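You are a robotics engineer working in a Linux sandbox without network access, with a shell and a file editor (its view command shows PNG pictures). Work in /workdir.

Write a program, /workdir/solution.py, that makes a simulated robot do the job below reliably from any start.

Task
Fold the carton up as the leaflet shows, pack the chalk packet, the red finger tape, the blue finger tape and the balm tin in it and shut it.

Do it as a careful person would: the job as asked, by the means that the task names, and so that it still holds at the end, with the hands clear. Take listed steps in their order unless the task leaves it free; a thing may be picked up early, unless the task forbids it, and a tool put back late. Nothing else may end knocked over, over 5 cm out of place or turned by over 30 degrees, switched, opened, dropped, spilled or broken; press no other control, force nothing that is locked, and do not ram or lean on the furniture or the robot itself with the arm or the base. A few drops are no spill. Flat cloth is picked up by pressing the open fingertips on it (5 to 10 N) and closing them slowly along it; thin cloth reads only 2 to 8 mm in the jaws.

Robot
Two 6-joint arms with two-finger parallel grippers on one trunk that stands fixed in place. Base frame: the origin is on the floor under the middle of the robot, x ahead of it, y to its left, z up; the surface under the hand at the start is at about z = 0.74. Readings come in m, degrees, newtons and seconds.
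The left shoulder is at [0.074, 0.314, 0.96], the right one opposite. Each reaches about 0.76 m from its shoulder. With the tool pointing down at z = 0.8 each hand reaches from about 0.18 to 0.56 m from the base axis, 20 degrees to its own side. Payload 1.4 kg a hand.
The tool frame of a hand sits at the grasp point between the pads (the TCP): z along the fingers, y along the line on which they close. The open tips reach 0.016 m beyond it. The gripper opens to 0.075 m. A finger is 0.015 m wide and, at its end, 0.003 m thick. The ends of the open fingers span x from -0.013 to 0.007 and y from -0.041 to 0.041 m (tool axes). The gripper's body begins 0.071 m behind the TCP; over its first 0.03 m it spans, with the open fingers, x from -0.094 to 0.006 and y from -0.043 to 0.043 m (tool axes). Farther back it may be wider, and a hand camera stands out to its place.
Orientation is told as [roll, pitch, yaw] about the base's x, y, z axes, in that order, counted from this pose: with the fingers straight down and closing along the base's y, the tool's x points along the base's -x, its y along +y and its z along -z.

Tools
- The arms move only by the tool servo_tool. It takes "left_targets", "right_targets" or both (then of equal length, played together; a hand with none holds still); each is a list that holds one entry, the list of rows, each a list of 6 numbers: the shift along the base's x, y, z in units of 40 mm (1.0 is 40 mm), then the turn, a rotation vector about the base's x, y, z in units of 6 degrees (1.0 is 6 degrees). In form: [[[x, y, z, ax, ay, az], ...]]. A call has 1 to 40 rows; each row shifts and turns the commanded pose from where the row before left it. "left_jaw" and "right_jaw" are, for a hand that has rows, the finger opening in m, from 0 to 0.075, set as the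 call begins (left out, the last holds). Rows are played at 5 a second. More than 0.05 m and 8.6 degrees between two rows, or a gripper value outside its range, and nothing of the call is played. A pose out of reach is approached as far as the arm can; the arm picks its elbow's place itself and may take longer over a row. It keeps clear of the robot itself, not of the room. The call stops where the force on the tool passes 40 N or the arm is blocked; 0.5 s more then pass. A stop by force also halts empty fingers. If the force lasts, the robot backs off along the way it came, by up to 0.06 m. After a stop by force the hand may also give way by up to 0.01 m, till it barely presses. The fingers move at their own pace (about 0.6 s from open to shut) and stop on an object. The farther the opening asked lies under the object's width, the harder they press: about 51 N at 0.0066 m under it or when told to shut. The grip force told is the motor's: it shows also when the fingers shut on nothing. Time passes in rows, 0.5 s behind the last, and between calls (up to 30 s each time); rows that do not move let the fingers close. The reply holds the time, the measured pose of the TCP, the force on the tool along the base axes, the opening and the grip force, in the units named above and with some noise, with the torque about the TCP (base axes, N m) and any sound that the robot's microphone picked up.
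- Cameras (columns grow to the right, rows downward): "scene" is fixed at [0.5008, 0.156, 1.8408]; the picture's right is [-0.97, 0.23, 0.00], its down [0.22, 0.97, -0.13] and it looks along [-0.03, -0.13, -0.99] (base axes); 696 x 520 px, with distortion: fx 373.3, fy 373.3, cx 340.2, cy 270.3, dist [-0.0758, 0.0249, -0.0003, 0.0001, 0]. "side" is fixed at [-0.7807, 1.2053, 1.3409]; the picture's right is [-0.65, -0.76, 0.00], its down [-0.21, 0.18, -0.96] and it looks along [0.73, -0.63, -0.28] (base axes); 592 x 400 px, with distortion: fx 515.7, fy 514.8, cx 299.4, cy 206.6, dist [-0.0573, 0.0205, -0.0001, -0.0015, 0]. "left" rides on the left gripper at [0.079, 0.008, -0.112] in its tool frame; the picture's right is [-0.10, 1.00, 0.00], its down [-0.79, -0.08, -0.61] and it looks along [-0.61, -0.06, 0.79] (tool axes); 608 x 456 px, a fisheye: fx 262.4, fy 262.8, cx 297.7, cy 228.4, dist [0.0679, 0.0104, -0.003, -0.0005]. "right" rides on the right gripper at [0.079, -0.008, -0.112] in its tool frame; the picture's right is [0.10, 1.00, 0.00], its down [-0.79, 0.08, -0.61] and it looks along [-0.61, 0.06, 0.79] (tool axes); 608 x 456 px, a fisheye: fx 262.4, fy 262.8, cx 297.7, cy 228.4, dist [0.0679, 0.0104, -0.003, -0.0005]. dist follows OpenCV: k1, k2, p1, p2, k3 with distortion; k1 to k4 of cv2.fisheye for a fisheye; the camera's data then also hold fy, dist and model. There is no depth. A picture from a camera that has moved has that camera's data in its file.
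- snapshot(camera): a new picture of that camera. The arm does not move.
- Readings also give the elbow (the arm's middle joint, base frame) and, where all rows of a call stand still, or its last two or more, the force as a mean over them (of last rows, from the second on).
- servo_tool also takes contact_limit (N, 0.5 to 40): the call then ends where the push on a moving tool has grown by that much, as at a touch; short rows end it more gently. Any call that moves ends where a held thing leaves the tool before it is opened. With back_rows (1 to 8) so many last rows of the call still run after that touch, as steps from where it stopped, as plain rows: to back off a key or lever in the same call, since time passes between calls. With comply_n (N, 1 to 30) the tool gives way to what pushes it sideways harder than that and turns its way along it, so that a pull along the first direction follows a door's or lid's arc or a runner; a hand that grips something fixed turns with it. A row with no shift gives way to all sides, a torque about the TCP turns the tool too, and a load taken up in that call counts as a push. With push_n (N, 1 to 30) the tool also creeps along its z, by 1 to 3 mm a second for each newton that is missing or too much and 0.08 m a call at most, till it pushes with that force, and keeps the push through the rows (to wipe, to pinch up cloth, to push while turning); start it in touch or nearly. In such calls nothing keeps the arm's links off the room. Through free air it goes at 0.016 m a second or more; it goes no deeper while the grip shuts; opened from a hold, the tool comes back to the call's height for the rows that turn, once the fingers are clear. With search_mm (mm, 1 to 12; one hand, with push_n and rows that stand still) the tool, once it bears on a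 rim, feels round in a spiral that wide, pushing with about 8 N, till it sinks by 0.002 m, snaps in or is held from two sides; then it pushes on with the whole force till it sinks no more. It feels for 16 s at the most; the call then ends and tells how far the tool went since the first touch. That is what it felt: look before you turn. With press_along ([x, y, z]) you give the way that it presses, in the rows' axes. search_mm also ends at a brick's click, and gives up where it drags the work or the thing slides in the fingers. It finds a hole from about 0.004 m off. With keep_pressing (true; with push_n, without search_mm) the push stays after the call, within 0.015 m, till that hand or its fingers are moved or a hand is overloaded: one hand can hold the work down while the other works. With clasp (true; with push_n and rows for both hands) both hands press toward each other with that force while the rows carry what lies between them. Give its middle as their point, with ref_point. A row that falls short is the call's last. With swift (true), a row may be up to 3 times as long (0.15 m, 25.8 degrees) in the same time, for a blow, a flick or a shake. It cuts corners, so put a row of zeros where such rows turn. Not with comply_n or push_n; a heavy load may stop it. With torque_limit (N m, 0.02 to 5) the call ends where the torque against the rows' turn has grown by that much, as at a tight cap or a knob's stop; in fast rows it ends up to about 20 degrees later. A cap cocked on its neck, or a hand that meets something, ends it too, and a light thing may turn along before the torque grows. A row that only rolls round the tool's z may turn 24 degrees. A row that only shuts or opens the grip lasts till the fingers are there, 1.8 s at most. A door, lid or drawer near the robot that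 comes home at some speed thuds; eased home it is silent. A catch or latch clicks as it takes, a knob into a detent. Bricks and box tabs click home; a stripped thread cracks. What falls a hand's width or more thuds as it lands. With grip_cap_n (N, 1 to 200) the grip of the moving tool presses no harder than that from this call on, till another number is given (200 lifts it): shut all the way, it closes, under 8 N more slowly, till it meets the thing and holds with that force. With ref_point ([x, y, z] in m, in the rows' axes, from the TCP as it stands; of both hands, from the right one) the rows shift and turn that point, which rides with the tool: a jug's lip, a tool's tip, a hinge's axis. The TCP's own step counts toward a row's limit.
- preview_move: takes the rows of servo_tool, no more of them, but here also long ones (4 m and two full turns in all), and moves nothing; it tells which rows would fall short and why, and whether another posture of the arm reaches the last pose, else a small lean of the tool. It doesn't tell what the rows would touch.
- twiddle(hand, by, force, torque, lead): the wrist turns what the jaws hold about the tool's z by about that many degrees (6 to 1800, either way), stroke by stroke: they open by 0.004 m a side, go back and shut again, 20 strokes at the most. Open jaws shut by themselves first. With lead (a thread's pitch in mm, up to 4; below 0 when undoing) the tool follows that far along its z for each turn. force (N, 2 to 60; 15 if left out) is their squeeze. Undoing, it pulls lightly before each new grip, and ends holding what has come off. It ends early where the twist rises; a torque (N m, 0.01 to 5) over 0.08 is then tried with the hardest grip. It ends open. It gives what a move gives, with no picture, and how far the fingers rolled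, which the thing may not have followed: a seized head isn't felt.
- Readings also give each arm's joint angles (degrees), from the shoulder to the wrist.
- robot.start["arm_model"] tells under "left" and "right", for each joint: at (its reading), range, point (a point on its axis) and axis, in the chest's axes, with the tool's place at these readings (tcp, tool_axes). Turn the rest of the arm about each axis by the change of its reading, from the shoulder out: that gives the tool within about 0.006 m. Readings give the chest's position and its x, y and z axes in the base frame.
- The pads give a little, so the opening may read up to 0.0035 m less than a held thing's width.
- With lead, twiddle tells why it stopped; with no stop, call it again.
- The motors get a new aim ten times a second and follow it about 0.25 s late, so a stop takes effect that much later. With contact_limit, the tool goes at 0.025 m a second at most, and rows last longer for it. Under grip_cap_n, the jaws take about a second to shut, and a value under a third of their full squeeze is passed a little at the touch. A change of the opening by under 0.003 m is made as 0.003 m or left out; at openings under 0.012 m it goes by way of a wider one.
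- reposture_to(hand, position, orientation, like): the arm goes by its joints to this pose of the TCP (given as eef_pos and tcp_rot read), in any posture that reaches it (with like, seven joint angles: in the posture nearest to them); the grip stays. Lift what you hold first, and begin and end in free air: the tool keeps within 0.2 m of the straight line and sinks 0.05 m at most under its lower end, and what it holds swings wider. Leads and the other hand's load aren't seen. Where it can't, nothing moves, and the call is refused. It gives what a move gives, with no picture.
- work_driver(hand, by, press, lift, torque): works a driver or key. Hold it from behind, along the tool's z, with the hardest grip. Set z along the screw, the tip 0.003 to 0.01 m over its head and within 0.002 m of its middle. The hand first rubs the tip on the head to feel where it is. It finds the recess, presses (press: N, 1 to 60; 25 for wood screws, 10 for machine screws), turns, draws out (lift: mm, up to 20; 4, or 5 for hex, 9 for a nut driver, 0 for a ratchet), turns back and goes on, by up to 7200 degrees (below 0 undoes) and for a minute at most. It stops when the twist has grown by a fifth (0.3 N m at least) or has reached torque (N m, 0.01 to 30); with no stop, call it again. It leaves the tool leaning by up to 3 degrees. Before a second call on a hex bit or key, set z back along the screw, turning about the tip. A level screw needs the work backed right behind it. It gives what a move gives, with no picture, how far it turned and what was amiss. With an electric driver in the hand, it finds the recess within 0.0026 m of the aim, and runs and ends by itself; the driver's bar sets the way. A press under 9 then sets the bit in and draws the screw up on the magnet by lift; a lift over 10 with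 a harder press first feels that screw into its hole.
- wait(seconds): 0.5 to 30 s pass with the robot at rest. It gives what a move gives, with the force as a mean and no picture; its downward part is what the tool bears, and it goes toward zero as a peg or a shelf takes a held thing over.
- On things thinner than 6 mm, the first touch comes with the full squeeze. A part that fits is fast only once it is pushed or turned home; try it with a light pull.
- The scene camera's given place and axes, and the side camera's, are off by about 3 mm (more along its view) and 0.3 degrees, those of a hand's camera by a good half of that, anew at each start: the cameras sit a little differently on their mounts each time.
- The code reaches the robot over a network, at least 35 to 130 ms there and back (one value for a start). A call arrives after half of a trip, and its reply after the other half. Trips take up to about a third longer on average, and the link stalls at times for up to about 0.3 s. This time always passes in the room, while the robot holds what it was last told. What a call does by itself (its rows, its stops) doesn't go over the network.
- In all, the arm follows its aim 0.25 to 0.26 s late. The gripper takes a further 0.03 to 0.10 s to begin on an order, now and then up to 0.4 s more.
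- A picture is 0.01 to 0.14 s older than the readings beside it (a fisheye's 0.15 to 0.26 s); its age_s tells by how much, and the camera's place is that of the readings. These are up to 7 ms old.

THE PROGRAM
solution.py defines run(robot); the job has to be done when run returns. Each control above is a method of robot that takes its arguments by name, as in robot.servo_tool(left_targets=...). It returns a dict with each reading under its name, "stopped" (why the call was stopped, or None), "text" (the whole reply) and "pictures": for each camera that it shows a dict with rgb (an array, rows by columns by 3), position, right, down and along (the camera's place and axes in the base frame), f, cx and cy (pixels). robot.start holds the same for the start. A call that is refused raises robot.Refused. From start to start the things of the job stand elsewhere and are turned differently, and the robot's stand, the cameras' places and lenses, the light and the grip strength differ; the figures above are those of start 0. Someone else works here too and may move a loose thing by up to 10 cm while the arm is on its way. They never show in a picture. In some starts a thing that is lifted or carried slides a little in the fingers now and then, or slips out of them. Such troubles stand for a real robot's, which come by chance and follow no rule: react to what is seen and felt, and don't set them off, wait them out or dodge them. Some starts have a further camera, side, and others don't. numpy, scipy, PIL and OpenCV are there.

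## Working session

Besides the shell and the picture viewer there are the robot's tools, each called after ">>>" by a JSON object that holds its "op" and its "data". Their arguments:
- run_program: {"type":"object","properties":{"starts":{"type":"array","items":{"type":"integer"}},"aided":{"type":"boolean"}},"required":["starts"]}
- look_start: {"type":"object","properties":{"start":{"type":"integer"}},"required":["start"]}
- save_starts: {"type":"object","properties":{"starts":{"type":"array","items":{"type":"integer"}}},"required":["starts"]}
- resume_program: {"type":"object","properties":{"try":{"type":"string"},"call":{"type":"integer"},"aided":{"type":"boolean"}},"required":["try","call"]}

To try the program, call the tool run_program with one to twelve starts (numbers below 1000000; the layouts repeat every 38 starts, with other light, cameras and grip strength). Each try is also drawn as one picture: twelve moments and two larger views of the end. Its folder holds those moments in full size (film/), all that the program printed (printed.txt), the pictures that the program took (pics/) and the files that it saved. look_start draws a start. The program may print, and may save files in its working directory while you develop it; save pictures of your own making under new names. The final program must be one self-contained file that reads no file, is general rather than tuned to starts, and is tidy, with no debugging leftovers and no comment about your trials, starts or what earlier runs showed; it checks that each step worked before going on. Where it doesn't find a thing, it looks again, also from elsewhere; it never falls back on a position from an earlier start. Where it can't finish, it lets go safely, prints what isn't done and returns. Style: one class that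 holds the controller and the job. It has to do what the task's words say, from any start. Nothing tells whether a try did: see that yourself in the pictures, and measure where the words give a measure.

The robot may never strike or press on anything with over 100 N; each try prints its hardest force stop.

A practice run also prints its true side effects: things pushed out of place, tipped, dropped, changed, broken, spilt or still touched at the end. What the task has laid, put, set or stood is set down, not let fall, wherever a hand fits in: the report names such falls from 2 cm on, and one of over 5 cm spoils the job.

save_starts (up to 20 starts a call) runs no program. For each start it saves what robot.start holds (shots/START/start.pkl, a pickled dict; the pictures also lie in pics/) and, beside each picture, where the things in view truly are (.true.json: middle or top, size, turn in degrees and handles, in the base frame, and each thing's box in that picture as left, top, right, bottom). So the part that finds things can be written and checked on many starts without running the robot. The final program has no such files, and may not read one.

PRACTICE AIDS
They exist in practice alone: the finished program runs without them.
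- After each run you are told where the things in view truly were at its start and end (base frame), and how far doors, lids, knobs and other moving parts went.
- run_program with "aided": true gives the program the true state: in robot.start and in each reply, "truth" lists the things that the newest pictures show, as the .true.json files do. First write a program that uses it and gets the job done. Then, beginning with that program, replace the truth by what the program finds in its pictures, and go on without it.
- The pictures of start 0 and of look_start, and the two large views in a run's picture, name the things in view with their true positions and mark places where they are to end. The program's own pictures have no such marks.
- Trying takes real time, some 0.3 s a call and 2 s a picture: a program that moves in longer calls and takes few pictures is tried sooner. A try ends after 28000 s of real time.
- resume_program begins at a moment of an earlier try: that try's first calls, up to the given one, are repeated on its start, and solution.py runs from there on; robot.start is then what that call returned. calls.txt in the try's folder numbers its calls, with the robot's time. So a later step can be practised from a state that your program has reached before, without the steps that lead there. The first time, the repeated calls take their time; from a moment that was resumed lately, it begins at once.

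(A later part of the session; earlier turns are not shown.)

```bash
cd /workdir && cat src/g_pack.py
```

```text
    # ------------------------------------------------------------------ the things

    def in_the_way(self, name, point):
        """Whether the item, at this point, would be under the blank on its route, or under a hand that reaches far."""
        room = ITEMS[name].radius + 0.045
        for place in self.route:
            x, y = (about(UP, -place[2]) @ np.r_[point[:2] - place[:2], 0])[:2]
            if np.hypot(max(0, abs(x) - 0.135), max(0, y - 0.31, -0.17 - y)) < room:
                return True
        return any(np.linalg.norm((place + 0.17 * self.homeward(ITEMS[other].hand, place) - point)[:2]) < room
                   for other, place in self.items.items() if other != name and self.distance(other) > 0.64)

    def make_room(self):
        """Set aside the things that lie where the carton is to be slid and folded, and slide it there."""
        self.route = [self.place + np.r_[self.first_bench[:2] - self.place[:2], wrap(self.bench[2] - self.place[2])] * part
                      for part in np.linspace(0.2, 1, 5)] + [self.bench]
        for name in sorted(ITEMS, key=self.distance):
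            self.clear_away(name)
        self.bring(self.first_bench[0])
        self.route = [self.bench]

    def clear_away(self, name):
        def look():
            self.search(name)
            if self.in_the_way(name, self.items[name]):
                self.close_look(name)

        self.persist(f"the {name} cannot be moved out of the way", look,
                     lambda: not self.in_the_way(name, self.items[name]), lambda _: self.set_aside(name), 5)

    def distance(self, name):
        """How far the item lies from its arm's foot."""
        return np.linalg.norm(self.items.get(name, TABLE_MIDDLE)[:2] - self.arms[ITEMS[name].hand].points[0, :2])

    def search(self, name):
        """Look for an item whose place is not known with the scene camera, and failing that with the hands' cameras."""
        if name not in self.items:
            self.find_items(self.overview(), [name])
        for (hand, side), y, x in product(HANDS.items(), (0.34, 0.18), (0.3, 0.47)):
            if name not in self.items:
                self.withdraw(self.other(hand))
                self.travel(hand, Way(np.array([x, side * y, TABLE + 0.17]), slant(-X, 20)), JAW)
                self.find_items([self.view(hand)], [name])
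        if name not in self.items:
            raise Fault(f"the {name} is nowhere to be seen")

    def grasps(self, name, lean, skews):
        """The ways of taking the item, with this lean, that keep the hand off the other things."""
        item, place = ITEMS[name], self.items[name]
        homeward = self.homeward(item.hand, place)
        if item.round:
            cameras = [about(UP, angle) @ homeward for angle in (0, 30, -30, 60, -60, 90, -90)]
        else:
            lengthwise = about(UP, place[2]) @ X
            cameras = [about(UP, skew) @ lengthwise * sign for skew in skews for sign in (1, -1)]
            cameras = [camera for camera in cameras if camera @ homeward > -0.3]
        point = np.r_[place[:2], TABLE + 0.006]
        short = ramp(lean, 44, 54) * 0.012        # at full stretch the fingertips take the item short of its middle
        ways = [Way(point + short * (camera + UP / 2), slant(camera, lean)) for camera in cameras]
        return [way for way in ways if self.spares(name, way)]

    def spares(self, name, way):
        """Whether the low parts of the hand stay clear of the other items."""
        low = hull(way)[hull(way)[:, 2] < TABLE + 0.045, :2]
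        return all(np.linalg.norm(low - place[:2], axis=1).min() > ITEMS[other].radius + 0.012
                   for other, place in self.items.items() if other != name)

    def reachable(self, hand, way):
        return not self.hindrance(hand, [raised(way, TABLE + 0.055), way], elbow=28)

    def close_look(self, name):
        """Find the item anew from just over it; someone may have moved it."""
        hand = ITEMS[name].hand
        self.withdraw(self.other(hand))
        for _ in range(3):
            self.search(name)
            place = self.items[name]
            cameras = [about(UP, angle) @ self.homeward(hand, place) for angle in (0, 50, -50, 90, -90)]
            over = (Way(np.r_[place[:2], TABLE + 0.09] + camera * short, slant(camera, lean)) for camera in cameras
                    for lean, short in ((10, 0), (0, -0.03), (25, 0.01), (35, 0.04), (45, 0.08), (45, 0.16)))
            self.travel(hand, self.choose(hand, ([way] for way in over))[0], JAW)
            seen = self.find_item(self.view(hand), name, place, 0.13, 0.002)[1]
            if seen is None:
                del self.items[name]
                continue
            self.items[name] = seen
            if np.linalg.norm((seen - place)[:2]) < 0.04:
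                return
        raise Fault(f"the {name} is not to be seen from close by")

    def carry(self, name, take, put):
        """Take the item at one point of a path and set it down at another, or else back where it was."""
        hand = ITEMS[name].hand

        def held():
            return 0.04 < self.width(hand) < 0.058

        def set_down(way):
            self.rise(hand, TABLE + 0.03)
            for step in self.lifted(hand, way, self.clearance(self.aim(hand).at, way.at)), way:
                if held():
                    self.travel(hand, step)
            if held():
                self.items[name] = np.r_[way.at[:2], np.degrees(np.arctan2(way.turn[1, 1], way.turn[0, 1])) + 90]
            self.grip(hand, self.width(hand) + 0.011 if held() else JAW, cap=200, rows=4)
            self.rise(hand, TABLE + 0.07)

        self.travel(hand, take, JAW)
        if self.place_of(hand)[2] > take.at[2] + 0.008:
            raise Fault(f"a finger has come down on the {name}")
        self.grip(hand, 0, cap=9, rows=7)
        for way in put, put, take, take:
            try:
                return set_down(way)
            except Fault as fault:
                print("Trying again:", fault)
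                for each in self.lost:
                    self.take_over(each)
        raise Fault(f"the {name} cannot be set down")

    def free_spots(self, name):
        """Places on the bare table, in easy reach and out of the way, nearest to the item first."""
        hand = ITEMS[name].hand
        bare = cv2.erode(self.ground.astype(np.uint8), np.ones((19, 19))) > 0
        spots = TABLE_GRID[::3, ::3][bare[::3, ::3]]
        reach = np.linalg.norm((spots - self.arms[hand].points[0])[:, :2], axis=1)
        spots = spots[(reach < 0.53) & (spots[:, 0] > 0.33) & (spots[:, 1] > self.wall + 0.08)]
        for other, place in self.items.items():
            if other != name:
                spots = spots[np.linalg.norm(spots[:, :2] - place[:2], axis=1) > ITEMS[other].radius + 0.075]
        spots = spots[np.argsort(np.linalg.norm(spots[:, :2] - self.items[name][:2], axis=1))]
        return [spot for spot in spots
                if not any(self.in_the_way(name, spot + 0.012 * way) for way in (X, Y, -X, -Y))][:40:4]

    def set_aside(self, name):
        """Move the item to a free spot, from where it is easily taken."""
        hand, spots = ITEMS[name].hand, self.free_spots(name)
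        takes = ((way, lean) for skews, lean in product(([0], [12, -12], [24, -24]), (5, 20, 35, 44, 48, 51, 54))
                 for way in self.grasps(name, lean, skews) if self.reachable(hand, way))
        take = None
        for take, lean in takes:
            for spot in spots:
                put = Way(spot + (take.at[2] - TABLE - 0.001) * UP, slant(self.homeward(hand, spot), lean))
                if self.spares(name, put) and self.reachable(hand, put):
                    return self.carry(name, take, put)
        if take or ITEMS[name].round:
            raise Fault(f"the {name} cannot be set aside")
        self.draw_near(name)

    def draw_near(self, name):
        """Slide a packet that cannot be taken where it lies toward the arm, under a fingertip."""
        item, place = ITEMS[name], self.items[name]
        homeward = self.homeward(item.hand, place)
        top = np.r_[place[:2], TABLE + item.height] + homeward * 0.012
        pull = 2 * homeward - 5 * UP
        start, end = self.choose(item.hand, ([Way(top + homeward * slide, slant(homeward, lean - 120 * slide), pull)
                                              for slide in (0, 0.1)] for lean in (24, 36, 45, 52, 56)), elbow=28)
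        self.travel(item.hand, Way(top + 0.005 * UP, start.turn), 0)
        self.move({item.hand: [start._replace(force=-5 * UP), end, end._replace(force=-5 * UP), raised(end, TABLE + 0.06)]},
                  step=0.006)
        self.items[name] = place + np.r_[homeward[:2] * 0.07, 0]

    def pack(self):
        for name in ITEMS:
            self.pack_item(name)

    def packed(self, name):
        x, y = (about(UP, -self.place[2]) @ np.r_[self.items[name][:2] - self.place[:2], 0])[:2]
        return abs(x) < 0.08 and abs(y) < 0.065

    def gap(self, name, points):
        """How far the points lie from the item."""
        item, place = ITEMS[name], self.items[name]
        offsets = abs((points - np.r_[place[:2], TABLE]) @ about(UP, place[2]))[:, :2]
        if item.round:
            return np.linalg.norm(offsets, axis=1) - item.radius
        return np.linalg.norm((offsets - item.solids[0][1].max(0)[:2]).clip(0), axis=1)

    def slot(self, name):
        """The item's own place in the carton, or the nearest one where it and the fingers have room."""
        grid = np.array([ITEMS[name].slot, *product(np.linspace(-0.052, 0.052, 27), np.linspace(-0.04, 0.04, 21))])
        spots = self.at(0, 0) - grid @ [self.robotward, self.near * self.lidward]
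        cost = np.linalg.norm(grid - grid[0], axis=1)
        for other in filter(self.packed, set(self.items) - {name}):
            for along, room in (0, 0.031), (0.031, 0.01), (-0.031, 0.01):
                cost += 30 * (room - self.gap(other, spots + along * self.robotward)).clip(0)
        return spots[cost.argmin()]

    def pack_item(self, name):
        item, hand = ITEMS[name], ITEMS[name].hand

        def look():
            self.withdraw(self.other(hand))
            self.look_in(hand)
            seen = self.find_item(self.inside, name, self.slot(name), 0.03, 0.001)[1]
            if seen is None:
                self.close_look(name)
            else:
                self.items[name] = seen

        def act(_):
            for lean, swerve in product((8, 17, 26), (0, 25) if item.round else (0,)):
                camera = self.outward(hand) * cos(swerve) + self.robotward * sin(swerve) if item.round else self.robotward
                put = Way(self.slot(name) + (0.005 + CARD) * UP, slant(camera, lean))
                take = next((way for way in self.grasps(name, lean, [0]) if self.reachable(hand, way)), None)
                if take and self.reachable(hand, put):
                    return self.carry(name, take, put)
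            self.set_aside(name)

        self.persist(f"the {name} does not get into the carton", look, lambda: self.packed(name), act, 8)

    def look_in(self, hand):
        turn = slant(self.robotward, 5, -self.outward(hand), 15)
        self.inside = self.peer(hand, Way(self.at(0, 0, 0.12) + self.outward(hand) * 0.01 - self.robotward * 0.02, turn), {})
```

```bash
cd /workdir && cat src/c_arm.py
```

```text
    # ------------------------------------------------------------------ the arms

    def make_arm(self, hand):
        start = self.robot.start
        model = start["arm_model"][hand]
        origin, chest = np.array(start["chest position"]), np.array(start["chest axes"]).T
        return SimpleNamespace(
            zero=np.radians(model["at"])[JOINTS], limits=np.radians(model["range"])[JOINTS],
            points=np.array(model["point"])[JOINTS] @ chest.T + origin,
            axes=np.array([unit(chest @ model["axis"][j]) for j in JOINTS]),
            tcp=chest @ model["tcp"] + origin, turn=square(chest @ np.array(model["tool_axes"]).T),
            error=np.zeros(len(ARM_ERROR)), droop=np.zeros(6), post=None)

    def chain(self, hand, q):
        """By the told model: TCP, tool axes, Jacobian, and the joints' places and axes."""
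        arm = self.arms[hand]
        turn, shift, points, axes = np.eye(3), np.zeros(3), [], []
        for point, axis, step in zip(arm.points, arm.axes, spin(arm.axes * (q - arm.zero)[:, None])):
            points.append(turn @ point + shift)
            axes.append(turn @ axis)
            shift = shift + turn @ (point - step @ point)
            turn = turn @ step
        tcp, points, axes = turn @ arm.tcp + shift, np.array(points), np.array(axes)
        return tcp, turn @ arm.turn, np.vstack([np.cross(axes, tcp - points).T, axes.T]), points, axes

    def true_pose(self, hand, q, error=None):
        """Where the tool truly is when the joints read q."""
        e = self.arms[hand].error if error is None else error
        tcp, turn, _, points, axes = self.chain(hand, q)
        centres = np.vstack([(points[1:4] + points[2:5]) / 2, points[4], tcp + turn @ [-0.044, 0, -0.1]])
        mass = np.cumsum(LINK_MASS[::-1])[::-1]
        moment = np.cumsum((centres * LINK_MASS[:, None])[::-1], 0)[::-1] - mass[:, None] * points[1:]
        weight = (axes[1:] * np.cross(moment, -9.81 * UP)).sum(1)[:4] - [9, 5, 0.5, 0]
        tcp, turn, _, points, _ = self.chain(hand, q + e[:6] + np.r_[0, e[6:10] * weight, 0])
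        tcp = tcp + e[15:17] @ (points[2:4] - points[1:3])
        tilt = spin(np.r_[e[13:15], 0])
        return points[0] + tilt @ (tcp - points[0]) + e[10:13] - self.arms[hand].bias @ e[:6], tilt @ turn

    def elbow(self, hand, q):
        """The elbow's bend as it is read, or as it truly is if that is less."""
        arm = self.arms[hand]
        shoulder, joint, wrist = self.chain(hand, q + arm.error[:6])[3][1:4]
        upper, fore = np.linalg.norm([joint - shoulder, wrist - joint], axis=1)
        spans = np.linalg.norm([wrist - shoulder, wrist - shoulder - arm.bias @ arm.error[:6]], axis=1)
        read, true = np.arccos(np.clip((spans ** 2 - upper ** 2 - fore ** 2) / (2 * upper * fore), -1, 1))
        return q[2] + min(0, true - read)

    def solve(self, hand, tcp, turn, q):
        """The joint readings near q that truly give this pose, or None if it is out of reach."""
        limits = self.arms[hand].limits
        for _ in range(50):
            here, axes = self.true_pose(hand, q)
            miss = np.r_[tcp - here, 0.2 * between(axes, turn)]
            if np.linalg.norm(miss) < 2e-4:
                return q
            jacobian = self.chain(hand, q)[2] * np.repeat([1, 0.2], 3)[:, None]
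            step = np.linalg.solve(jacobian.T @ jacobian + 1e-5 * np.eye(6), jacobian.T @ miss)
            q = np.clip(q + step * min(1, 0.4 / np.abs(step).max()), limits[:, 0] + 0.05, limits[:, 1] - 0.05)
        return None

    def posture(self, hand, way):
        """The usual, elbow-up joint angles for a point of a path, or None."""
        foot = self.arms[hand].points[0]
        heading = np.arctan2(way.at[1] - foot[1], way.at[0] - foot[0])
        first = self.arms[hand].axes[0, 2] * heading
        return self.solve(hand, way.at - way.turn @ way.spot, way.turn,
                          np.r_[first, np.radians([30, 100, 30, 90, 0])])

    def clear_of_room(self, way):
        """Whether the hand keeps off the wall and off the leaflet, which leans back from its foot."""
        points = hull(way)
        shadow = points[:, :2] - (points[:, 2:] - TABLE) * X[:2]
        return (points[:, 1].min() > self.wall + 0.005
                and np.linalg.norm(shadow[:, None] - self.leaflet[:, :2], axis=2).min(initial=1) > 0.004)

    def hindrance(self, hand, ways, elbow=40):
        """What keeps the arm from following the ways in comfort: "reach", "body", or None."""
        arm, q, rows = self.arms[hand], self.posture(hand, ways[0]), []
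        tcp, turn = self.chain(hand, arm.command)[:2]
        for way in ways:
            q = None if q is None else self.solve(hand, way.at - way.turn @ way.spot, way.turn, q)
            if q is None or self.elbow(hand, q) < np.radians(elbow) or not self.clear_of_room(way):
                return "reach"
            command = q + way.force @ self.lever(hand, q, way.spot) * (1 / STIFFNESS + FLEX)
            if np.minimum(command - arm.limits[:, 0], arm.limits[:, 1] - command).min() < np.radians(4):
                return "reach"
            to, axes = self.chain(hand, command)[:2]
            to = to - CHEST_MARGIN * X * (to[0] < 0.35)
            if (to + GRIPPER_CORNERS @ axes.T)[:, 0].min() < CHEST_FRONT:
                return "body"
            rows.append(np.r_[(to - tcp) / 0.04, np.degrees(between(turn, axes)) / 6].tolist())
            tcp, turn = to, axes
        text = self.call("preview_move", **{hand + "_targets": [rows]})["text"]
        return None if "would fall" not in text else "body" if "robot's body" in text else "reach"

    def choose(self, hand, plans, elbow=40):
        """The first of the plans (each a list of ways) that suits the arm."""
        hindrances = []
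        for ways in plans:
            hindrances.append(self.hindrance(hand, ways, elbow))
            if not hindrances[-1]:
                return ways
        raise OutOfReach(hand, 0.016 if "body" in hindrances else -0.016)

    def joints(self, hand):
        """The joint readings, sharpened by the finer reading of the tool's pose."""
        q = np.radians(self.now[hand + "_joint angles"])[JOINTS]
        tcp, turn, jacobian, _, _ = self.chain(hand, q)
        read = Rotation.from_euler("xyz", self.now[hand + "_tcp_rot"], degrees=True).as_matrix() @ DOWN
        miss = np.r_[self.now[hand + "_eef_pos"] - tcp, between(turn, read)]
        return q + np.clip(0.5 * np.linalg.lstsq(jacobian, miss, rcond=1e-2)[0], -0.002, 0.002)

    def load(self, hand):
        """The joint torques that go into pushing on something."""
        arm = self.arms[hand]
        return STIFFNESS * (arm.command - self.joints(hand) - FRICTION * arm.heading - arm.droop)

    def pose(self, hand):
        return self.true_pose(hand, self.joints(hand) - FLEX * self.load(hand))

    def place_of(self, hand, spot=TIP):
        tcp, turn = self.pose(hand)
        return tcp + turn @ spot

    def lever(self, hand, q, spot):
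        """The Jacobian of a spot of the tool."""
        _, turn, jacobian, _, _ = self.chain(hand, q + self.arms[hand].error[:6])
        return jacobian[:3] + np.cross(jacobian[3:].T, turn @ spot).T

    def push(self, hand, spot=TIP):
        """The force with which the spot pushes, told mostly by the joints with least friction."""
        weight = 1 / (FRICTION * STIFFNESS)
        lever = self.lever(hand, self.joints(hand), spot)
        return np.linalg.lstsq(lever.T * weight[:, None], self.load(hand) * weight, rcond=None)[0]

    def aim(self, hand, spot=TIP):
        """The last point of the hand's path."""
        tcp, turn = self.true_pose(hand, self.arms[hand].goal)
        return Way(tcp + turn @ spot, turn, self.arms[hand].force, spot)

    def width(self, hand):
        return self.now[hand + "_width"]

    def call(self, control, **arguments):
        try:
            reply = getattr(self.robot, control)(**arguments)
        except self.robot.Refused as refusal:
            raise Fault(f"{control} was refused: {refusal}") from refusal
        if "left_eef_pos" in reply:
            self.now = reply
        self.clicks += sum(heard.count("click") for heard in re.findall(r"heard:.*", reply["text"]))
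        return reply

    def take_over(self, hand):
        """Plan on from where the arm reads, as the robot does after a stop."""
        arm = self.arms[hand]
        arm.goal = arm.command = self.joints(hand)
        arm.heading, arm.force, arm.spot, arm.post = np.zeros(6), np.zeros(3), TIP, None

    def line(self, hand, ways, step, degrees):
        """Rows (joints, force, spot) along straight lines through the ways; joints bridge what is out of reach."""
        q, last = self.arms[hand].goal, self.aim(hand, ways[0].spot)
        rows, skipped = [np.r_[q, last.force, last.spot]], 0
        for way in ways:
            turn = between(last.turn, way.turn)
            count = int(np.ceil(max(np.linalg.norm(way.at - last.at) / step, 1e-3,
                                    np.degrees(np.linalg.norm(turn)) / degrees,
                                    np.linalg.norm(way.force - last.force) / 3)))
            for part in np.arange(1, count + 1) / count:
                at, force, spot = (last[k] + part * (way[k] - last[k]) for k in (0, 2, 3))
                axes = spin(turn * part) @ last.turn
                q = (self.posture(hand, Way(at, axes, spot=spot)) if skipped
                     else self.solve(hand, at - axes @ spot, axes, rows[-1][:6]))
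                if q is not None and self.elbow(hand, q) > STRAIGHT_ELBOW:
                    rows += list(np.linspace(rows[-1], np.r_[q, force, spot], skipped + 2)[1:])
                    skipped = 0
                elif part < 1:
                    skipped += 1
                else:
                    raise Fault(f"the {hand} hand cannot reach {at.round(3)}")
            last = way
        return rows[1:]

    def move(self, paths, step=0.02, degrees=5, jaws=None, cap=None):
        """Move one hand or both along their ways, by at most `step` and `degrees` a row."""
        self.play({hand: self.line(hand, [ways] if isinstance(ways, Way) else ways, step, degrees)
                   for hand, ways in paths.items()}, jaws, cap)

    def grip(self, hand, opening, cap=None, rows=5):
        arm = self.arms[hand]
        self.play({hand: [np.r_[arm.goal, arm.force, arm.spot]] * rows}, {hand: opening}, cap, ease=False)

    def play(self, plans, jaws=None, cap=None, ease=True):
        """Play planned rows; the command leads them by what friction, droop and the push will take."""
        commands, ends = {}, {}
        longest = max(len(plan) for plan in plans.values())
        beat = np.arange(longest + 3 if ease and longest > 1 else longest)
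        pace = np.minimum(1, np.minimum((beat + 1) / 2.5, (len(beat) - beat) / 4)) if ease else np.ones(longest)
        for hand, plan in plans.items():
            arm = self.arms[hand]
            plan = np.array([np.r_[arm.goal, arm.force, arm.spot]] + list(plan))
            along = np.cumsum(pace) / pace.sum() * (len(plan) - 1)
            plan = np.stack([np.interp(along, np.arange(len(plan)), column) for column in plan.T], 1)
            goal, heading, commands[hand] = arm.goal, arm.heading, []
            for q, force, spot in zip(plan[:, :6], plan[:, 6:9], plan[:, 9:]):
                heading, goal = np.clip(heading + (q - goal) / np.radians(0.15), -1, 1), q
                command = (q + FRICTION * heading + arm.droop
                           + force @ self.lever(hand, q, spot) * (1 / STIFFNESS + FLEX))
                commands[hand].append(np.clip(command, arm.limits[:, 0] + 0.02, arm.limits[:, 1] - 0.02))
            ends[hand] = dict(goal=goal, heading=heading, force=force, spot=spot, post=None)
        extras = {hand + "_jaw": float(np.clip(opening, 0, JAW)) for hand, opening in (jaws or {}).items()}
        self.send(commands, dict(extras, grip_cap_n=cap) if cap else extras)
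        for hand, end in ends.items():
            vars(self.arms[hand]).update(end)

    def rows(self, hand, commands):
        """The rows of servo_tool that lead through these commanded joint angles."""
        poses = [self.chain(hand, q)[:2] for q in [self.arms[hand].command, *commands]]
        return np.array([np.r_[(b[0] - a[0]) / 0.04, np.degrees(between(a[1], b[1])) / 6]
                         for a, b in zip(poses, poses[1:])])

    def send(self, commands, extras):
        """Send commanded joint angles to the robot, as many at a time as it takes."""
        hands, stops = list(commands), 0
        todo = np.array(list(commands.values()))
        while todo.shape[1]:
            rows = np.array([self.rows(hand, part) for hand, part in zip(hands, todo)])
            size = np.maximum(np.linalg.norm(rows[..., :3], axis=2) / 1.2, np.linalg.norm(rows[..., 3:], axis=2) / 1.4)
            split = size.max(0).astype(int) + 1
            count = np.searchsorted(np.cumsum(split), 40, side="right")
            rows = np.repeat(rows[:, :count] / split[:count, None], split[:count], axis=1)
            order = {hand + "_targets": [part.tolist()] for hand, part in zip(hands, rows)}
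            if np.abs(rows).max() > 1e-6 and "would fall" in self.call("preview_move", **order)["text"]:
                raise Fault("a move would fall short")
            stopped = self.call("servo_tool", **order, **extras)["stopped"]
            if not stopped:
                for hand, part in zip(hands, todo):
                    self.arms[hand].command = part[count - 1]
                todo = todo[:, count:]
                continue
            # A stop halts both arms where they are. Carry on from there if card has only slid between the
            # fingers, or if an arm that hangs askew counts as blocked although it has arrived.
            self.lost |= set(HANDS)
            stops += 1
            where = re.search(r"row (\d+) \((\w+) hand", stopped)
            if not where or stops > 4 or not re.search("held thing left|blocked", stopped):
                raise Stopped(stopped)
            todo = todo[:, np.searchsorted(np.cumsum(split), int(where[1])):]
            todo = np.array([todo[hands.index(hand)] if hand in hands else
                             np.tile(self.arms[hand].command, (todo.shape[1], 1)) for hand in HANDS])
            hands = list(HANDS)
            if "blocked" in stopped:
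                if abs(todo[hands.index(where[2]), 0] - self.joints(where[2])).max() > 4 * DEGREE:
                    raise Stopped(stopped)
                todo[hands.index(where[2]), 0] = self.joints(where[2])
            for hand in HANDS:
                self.arms[hand].command = self.joints(hand)

    def find_command(self, hand):
        """After a stop, tell the robot anew, in free air, which pose the hand is commanded to."""
        tcp, turn = self.chain(hand, self.arms[hand].command)[:2]
        angles = Rotation.from_matrix(turn @ DOWN.T).as_euler("xyz", degrees=True)
        self.call("reposture_to", hand=hand, position=tcp.tolist(), orientation=angles.tolist(),
                  like=list(self.now[hand + "_joint angles"]))
        self.lost.discard(hand)

    def lead(self, hand, steps, force, most, slack=0.006):
        """Push something along the steps, (way, direction), with whatever force it turns out to take."""
        for way, direction in steps:
            for _ in range(4):
                self.move({hand: way._replace(force=way.force + force * direction)}, step=0.01)
                lag = (way.at - self.place_of(hand, way.spot)) @ direction
                give = (direction @ self.lever(hand, self.arms[hand].goal, way.spot)) ** 2 @ (1 / STIFFNESS + FLEX)
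                spent, force = force == most, np.clip(force + 0.7 * lag / give, 0, most)
                if lag < slack or spent:
                    break
        return force
```

```bash
cd /workdir && cat src/e_about.py src/h_shut.py
```

```text
    # ------------------------------------------------------------------ getting about the carton

    def at(self, x, y, z=0.0):
        """A point given in the carton's frame."""
        return np.r_[self.place[:2], TABLE] + about(UP, self.place[2]) @ [x, y, z]

    @property
    def lidward(self):
        return about(UP, self.place[2]) @ Y

    @property
    def robotward(self):
        return about(UP, self.place[2]) @ X * self.near

    def outward(self, hand):
        """From the carton toward the end that the hand works at."""
        return self.lidward if hand == self.back else -self.lidward

    def other(self, hand):
        return self.front if hand == self.back else self.back

    def clearance(self, start, end):
        """The level at which a hand passes over all that stands near the line between two points."""
        turns, shifts = panel_frames(self.place, self.folds)
        owner = RIMS[:, 6].astype(int)
        points = np.einsum("nij,nj->ni", turns[owner], RIMS[:, :3]) + shifts[owner] - start * [1, 1, 0]
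        run = (end - start)[:2]
        nearest = np.clip(points[:, :2] @ run / max(run @ run, 1e-9), 0, 1)[:, None] * run
        return points[np.linalg.norm(points[:, :2] - nearest, axis=1) < 0.11, 2].max(initial=TABLE + 0.025) + 0.025

    def homeward(self, hand, point):
        return unit(np.r_[self.arms[hand].points[0, :2] - point[:2], 0])

    def lifted(self, hand, way, level):
        """The way raised to the level; the fingers swing outward where the arm would not reach so high."""
        above, axis = raised(way, level), np.cross(UP, self.homeward(hand, way.at))
        for lean in range(8, 49, 8):
            q = self.posture(hand, above)
            if above.at[2] == way.at[2] or q is not None and self.elbow(hand, q) > np.radians(27):
                break
            above = raised(way._replace(turn=about(axis, lean) @ way.turn), level)
        return above

    def rise(self, hand, level):
        """Stop pushing, and lift the hand to the level."""
        here = self.aim(hand, self.arms[hand].spot)
        if here.force.any() or hull(here)[:, 2].min() < level - 0.004:
            self.move({hand: [raised(here, 0), self.lifted(hand, here, level)]})

    def travel(self, hand, way, jaw=None):
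        """Go over the top of everything to a point of a path, and come down on it."""
        level = self.clearance(self.aim(hand).at, way.at)
        self.rise(hand, level)
        if hand in self.lost:
            self.find_command(hand)
        above = self.lifted(hand, way, level)
        self.move({hand: above}, step=0.03, degrees=7, **({} if jaw is None else dict(jaws={hand: jaw}, cap=200)))
        if above.at[2] > way.at[2] or way.force.any():
            self.move({hand: way}, step=0.012)

    def withdraw(self, hand):
        home = HOME * [1, HANDS[hand], 1]
        if np.linalg.norm((self.aim(hand).at - home)[:2]) > 0.01:
            self.travel(hand, Way(home, DOWN))

    def recover(self):
        """Let go of the card and get both hands up and out of each other's way, from wherever they are."""
        for hand in sorted(HANDS, key=lambda hand: self.arms[hand].post is not None):
            try:
                if hand in self.lost:
                    self.take_over(hand)
                if 0.002 < self.width(hand) < JAW - 0.005:
                    self.grip(hand, JAW, cap=200)
                self.rise(hand, TABLE + 0.13)
                if hand in self.lost:
                    self.find_command(hand)
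                if self.place is not None:
                    self.withdraw(hand)
            except Fault as fault:
                print(f"The {hand} hand could not draw back:", fault)

    def hold(self, hand, spot, tilt, force, inward=0):
        """Hold the carton down at a spot of its frame, with shut fingers that slant in from the hand's end."""
        if self.arms[hand].post != spot:
            turns = (slant(self.robotward, lean, -self.outward(hand), tilt) for lean in (0, 10, 20))
            way, = self.choose(hand, ([Way(self.at(*spot), turn, -force * UP - inward * self.outward(hand))]
                                      for turn in turns), elbow=30)
            self.travel(hand, Way(way.at + 0.006 * UP, way.turn), 0)
            self.move({hand: way}, step=0.004)
            self.arms[hand].post = spot

    def peer(self, hand, way, unsure):
        """Look at the carton from a pose, or from nearer home if that is out of reach, and note what has changed."""
        homeward, level = self.homeward(hand, way.at), hull(way)[:, 2].min()
        askew = np.arctan2(np.cross(way.turn[:, 0], homeward)[2], way.turn[:, 0] @ homeward)
        ways = (raised(Way(way.at + homeward * short,
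                           about(np.cross(UP, homeward), 250 * short) @ spin(UP * askew * share) @ way.turn), level)
                for short, share in ((0, 0), (0.015, 0), (-0.02, 0), (0.03, 0.15), (0.06, 0.4), (0.1, 0.8), (0.14, 1)))
        self.travel(hand, self.choose(hand, ([way] for way in ways))[0], JAW)
        view = self.view(hand)
        self.note(view, unsure)
        return view

    def look(self, hand, spot, camera, unsure, lean=15):
        """Look at a spot of the carton's frame from a side."""
        point = self.at(*spot)
        self.peer(hand, raised(Way(point, slant(camera, lean)), max(TABLE + 0.09, self.clearance(point, point))), unsure)

    def fold(self, failure, look, done, act, tries):
        """Persist in a fold; slide the carton where it has strayed, or where the work is out of reach."""
        def act_or_slide(attempt):
            ahead = np.clip(self.place[0], self.first_bench[0], self.bench[0] + 0.05)
            if (abs(np.r_[self.place[:2] - [ahead, self.bench[1]], wrap(self.place[2] - self.bench[2])]) > [0.04, 0.035, 9]).any():
                return self.bring(ahead)
            try:
                act(attempt)
            except OutOfReach as trouble:
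                self.recover()
                self.bring(max(self.place[0] + trouble.shift, self.edge + 0.04))

        self.persist(failure, look, done, act_or_slide, tries)

    def bring_back(self):
        if self.place[0] > self.bench[0] + 0.02:
            self.bring(self.bench[0])

    def bring(self, ahead):
        """Slide the carton, under a fingertip of each hand, till it lies square at the bench and so far ahead."""
        def miss():
            return np.r_[goal[:2] - self.place[:2], wrap(goal[2] - self.place[2])]

        def there():
            return (abs(miss()) < np.multiply([0.006, 0.012, 2.5], 1 + max(0, drags - 2) / 2)).all()

        def drag(attempt):
            nonlocal drags
            shift = miss() * 0.6 ** (attempt - drags)       # a shorter drag after one that could not be made
            places = [self.place + shift * part for part in np.linspace(0, 1, 2 + int(abs(shift[2]) / 8))]
            paths = {}
            for hand, y in (self.front, -0.06), (self.back, 0.19):
                x = self.near * np.clip((self.at(0, y)[0] - ahead) * 0.6, -0.06, min(0.06, ahead - self.edge - 0.025))
                points = [np.r_[place[:2], TABLE] + about(UP, place[2]) @ [x, y, CARD] for place in places]
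                pull = unit(points[-1] - points[0]) * 5.5
                paths[hand] = self.choose(hand, (
                    [Way(point, slant(-X, lean), pull - 12 * UP) for point, lean in zip(points, np.linspace(*leans, len(points)))]
                    for leans in sorted(product((0, 12, 24), repeat=2), key=sum)))
            drags += 1
            for hand, ways in paths.items():
                self.travel(hand, Way(ways[0].at + 0.003 * UP, ways[0].turn), 0)
            self.move({hand: ways[0]._replace(force=-12 * UP) for hand, ways in paths.items()}, step=0.004)
            starts = {hand: self.place_of(hand) - ways[0].at for hand, ways in paths.items()}
            self.move(paths, step=0.008)
            for _ in range(3):
                lags = {hand: (ways[-1].at + starts[hand] - self.place_of(hand)) * [1, 1, 0] for hand, ways in paths.items()}
                if max(map(np.linalg.norm, lags.values())) > 0.004:
                    self.move({hand: ways[-1]._replace(force=self.arms[hand].force + 170 * lags[hand].clip(-0.015, 0.015))
                               for hand, ways in paths.items()})
            ends = {hand: Way(np.r_[self.place_of(hand)[:2], TABLE + CARD], ways[-1].turn) for hand, ways in paths.items()}
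            self.move({hand: [way._replace(force=-12 * UP), way, raised(way, TABLE + 0.08)] for hand, way in ends.items()})
            self.place = self.place + 0.9 * shift

        goal, drags = np.r_[ahead, self.bench[1:]], 0
        self.persist("the carton does not slide into place",
                     lambda: self.look(self.front, (0, -0.06), self.outward(self.front), {}), there, drag, 10)
    # ------------------------------------------------------------------ shutting

    def shut(self):
        unsure = {}

        def look():
            self.withdraw(self.back)
            turn = slant(self.robotward, 5, self.lidward, 35)
            self.inside = self.peer(self.front, Way(self.at(0.05 * self.near, -0.1, 0.13), turn), unsure)

        def closed():
            return self.folds["back wall"] + self.folds["lid"]

        def covered():
            top = np.array([[self.at(x, y, 0.05) for x in np.arange(-0.08, 0.08, 0.004)] for y in np.arange(-0.07, 0.07, 0.004)])
            return likeness(read(self.inside, project(self.inside, top)), "blue").mean() < 0.01

        def act(_):
            unsure.update({"back wall": (32, 92), "lid": (0, 96)})
            if closed() < 158:
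                self.close_lid()
            self.press_lid()
            self.folds.update({"back wall": 88, "lid": 94})

        self.persist("the lid does not stay shut", look, lambda: closed() > 176 and covered(), act, 5)

    def close_lid(self):
        """The back hand folds the lid over between its fingers; the front one leads the flap in behind the wall."""
        front, back, lidward = self.front, self.back, self.lidward

        def pushing(wall, lid, distance, tilt):
            at, inward = self.on_lid(wall, lid, distance)
            turn = slant(self.robotward, 0, -lidward, tilt)
            return Way(at, turn, spot=finger(turn, -lidward, JAW + 0.002)), inward

        def backing(wall, opening=0, tilt=56):
            turn, inward = slant(self.robotward, 0, -lidward, tilt), rising(lidward, wall + 90)
            at = self.at(0, 0.0815, CARD / 2) + rising(lidward, wall) * 0.038 - inward * 0.003
            return Way(at, turn, spot=finger(turn, lidward, opening + 0.002)), inward

        def guiding(y, z):
            return Way(self.at(0, y, z), slant(self.robotward, 0, lidward, 17))

        wall, lid = self.folds["back wall"], self.folds["lid"]
        self.hold(front, (-0.055 * self.near, -0.079, 0.053), 55, 20, inward=3)
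        if lid < 25:
            opening, steps = JAW, [pushing(angle, 5, 0.125, 45) for angle in (wall, 55, 70, 80, 90) if angle >= wall]
            steps += [pushing(90, *step) for step in ((20, 0.12, 45), (34, 0.11, 39), (44, 0.085, 32), (52, 0.066, 29))]
        else:       # a lid that is bent already would catch its wings behind the ears, so the wall itself is pushed up
            opening, steps = 0, [backing(angle) for angle in np.linspace(wall, 87, 5)]
        first = steps[0][0]
        self.travel(back, first._replace(at=first.at + lidward * 0.06), opening)
        self.move({back: first})
        force = self.lead(back, steps[1:], 1.5, 7 if opening else 5, slack=0.004)
        if not opening:
            for opening, tilt, share in (0.025, 56, 0.8), (0.05, 56, 0.7), (JAW, 54, 0.7), (JAW, 42, 0.4):
                self.move({back: backing(87, opening, tilt)[0]._replace(force=-share * force * lidward)}, jaws={back: opening})
            force = 1.5
        steps = [pushing(90, 60, 0.064, 33)] + [pushing(90, 64.5, 0.064, 32)] * 3
        force = self.lead(back, steps, force, 8, slack=0.003)
        way, inward = steps[-1]
        if (way.at - self.place_of(back, way.spot)) @ inward > 0.011:
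            raise Fault("the lid is caught")
        post = raised(self.aim(front), 0)
        self.move({front: [post, post._replace(at=post.at - lidward * 0.04 + UP * 0.012), guiding(-0.115, 0.078)]}, step=0.01)
        push = self.lead(front, [(guiding(y, z), lidward) for y, z in (
            (-0.098, 0.078), (-0.09, 0.075), (-0.082, 0.071), (-0.076, 0.068), (-0.07, 0.066))], 0, 6, slack=0.002)
        for lid, z in (68, 0.058), (71, 0.055), (76, 0.055), (80, 0.055):
            self.move({front: guiding(-0.07, z)._replace(force=lidward * push)}, step=0.005)
            force = self.lead(back, [pushing(90, lid, 0.064, 32)], force, 14, slack=0.002)
        self.move({front: [guiding(-0.07, 0.06), guiding(-0.12, 0.065), guiding(-0.15, 0.09)]}, step=0.01)
        self.rise(back, TABLE + 0.085)
        self.folds.update({"back wall": 88, "lid": 84})

    def press_lid(self):
        """Press the lid home near its front edge."""
        hand, turn = self.back, slant(self.robotward, 0, -self.lidward, 25)
        self.withdraw(self.front)
        self.travel(hand, Way(self.at(0, -0.035, 0.055 + 0.12 * cos(self.folds["lid"] - 4)), turn), 0)
        self.move({hand: Way(self.at(0, -0.035, 0.053), turn, -8 * UP)}, step=0.006)
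        self.rise(hand, TABLE + 0.12)


def run(robot):
    CartonPacker(robot).work()
```

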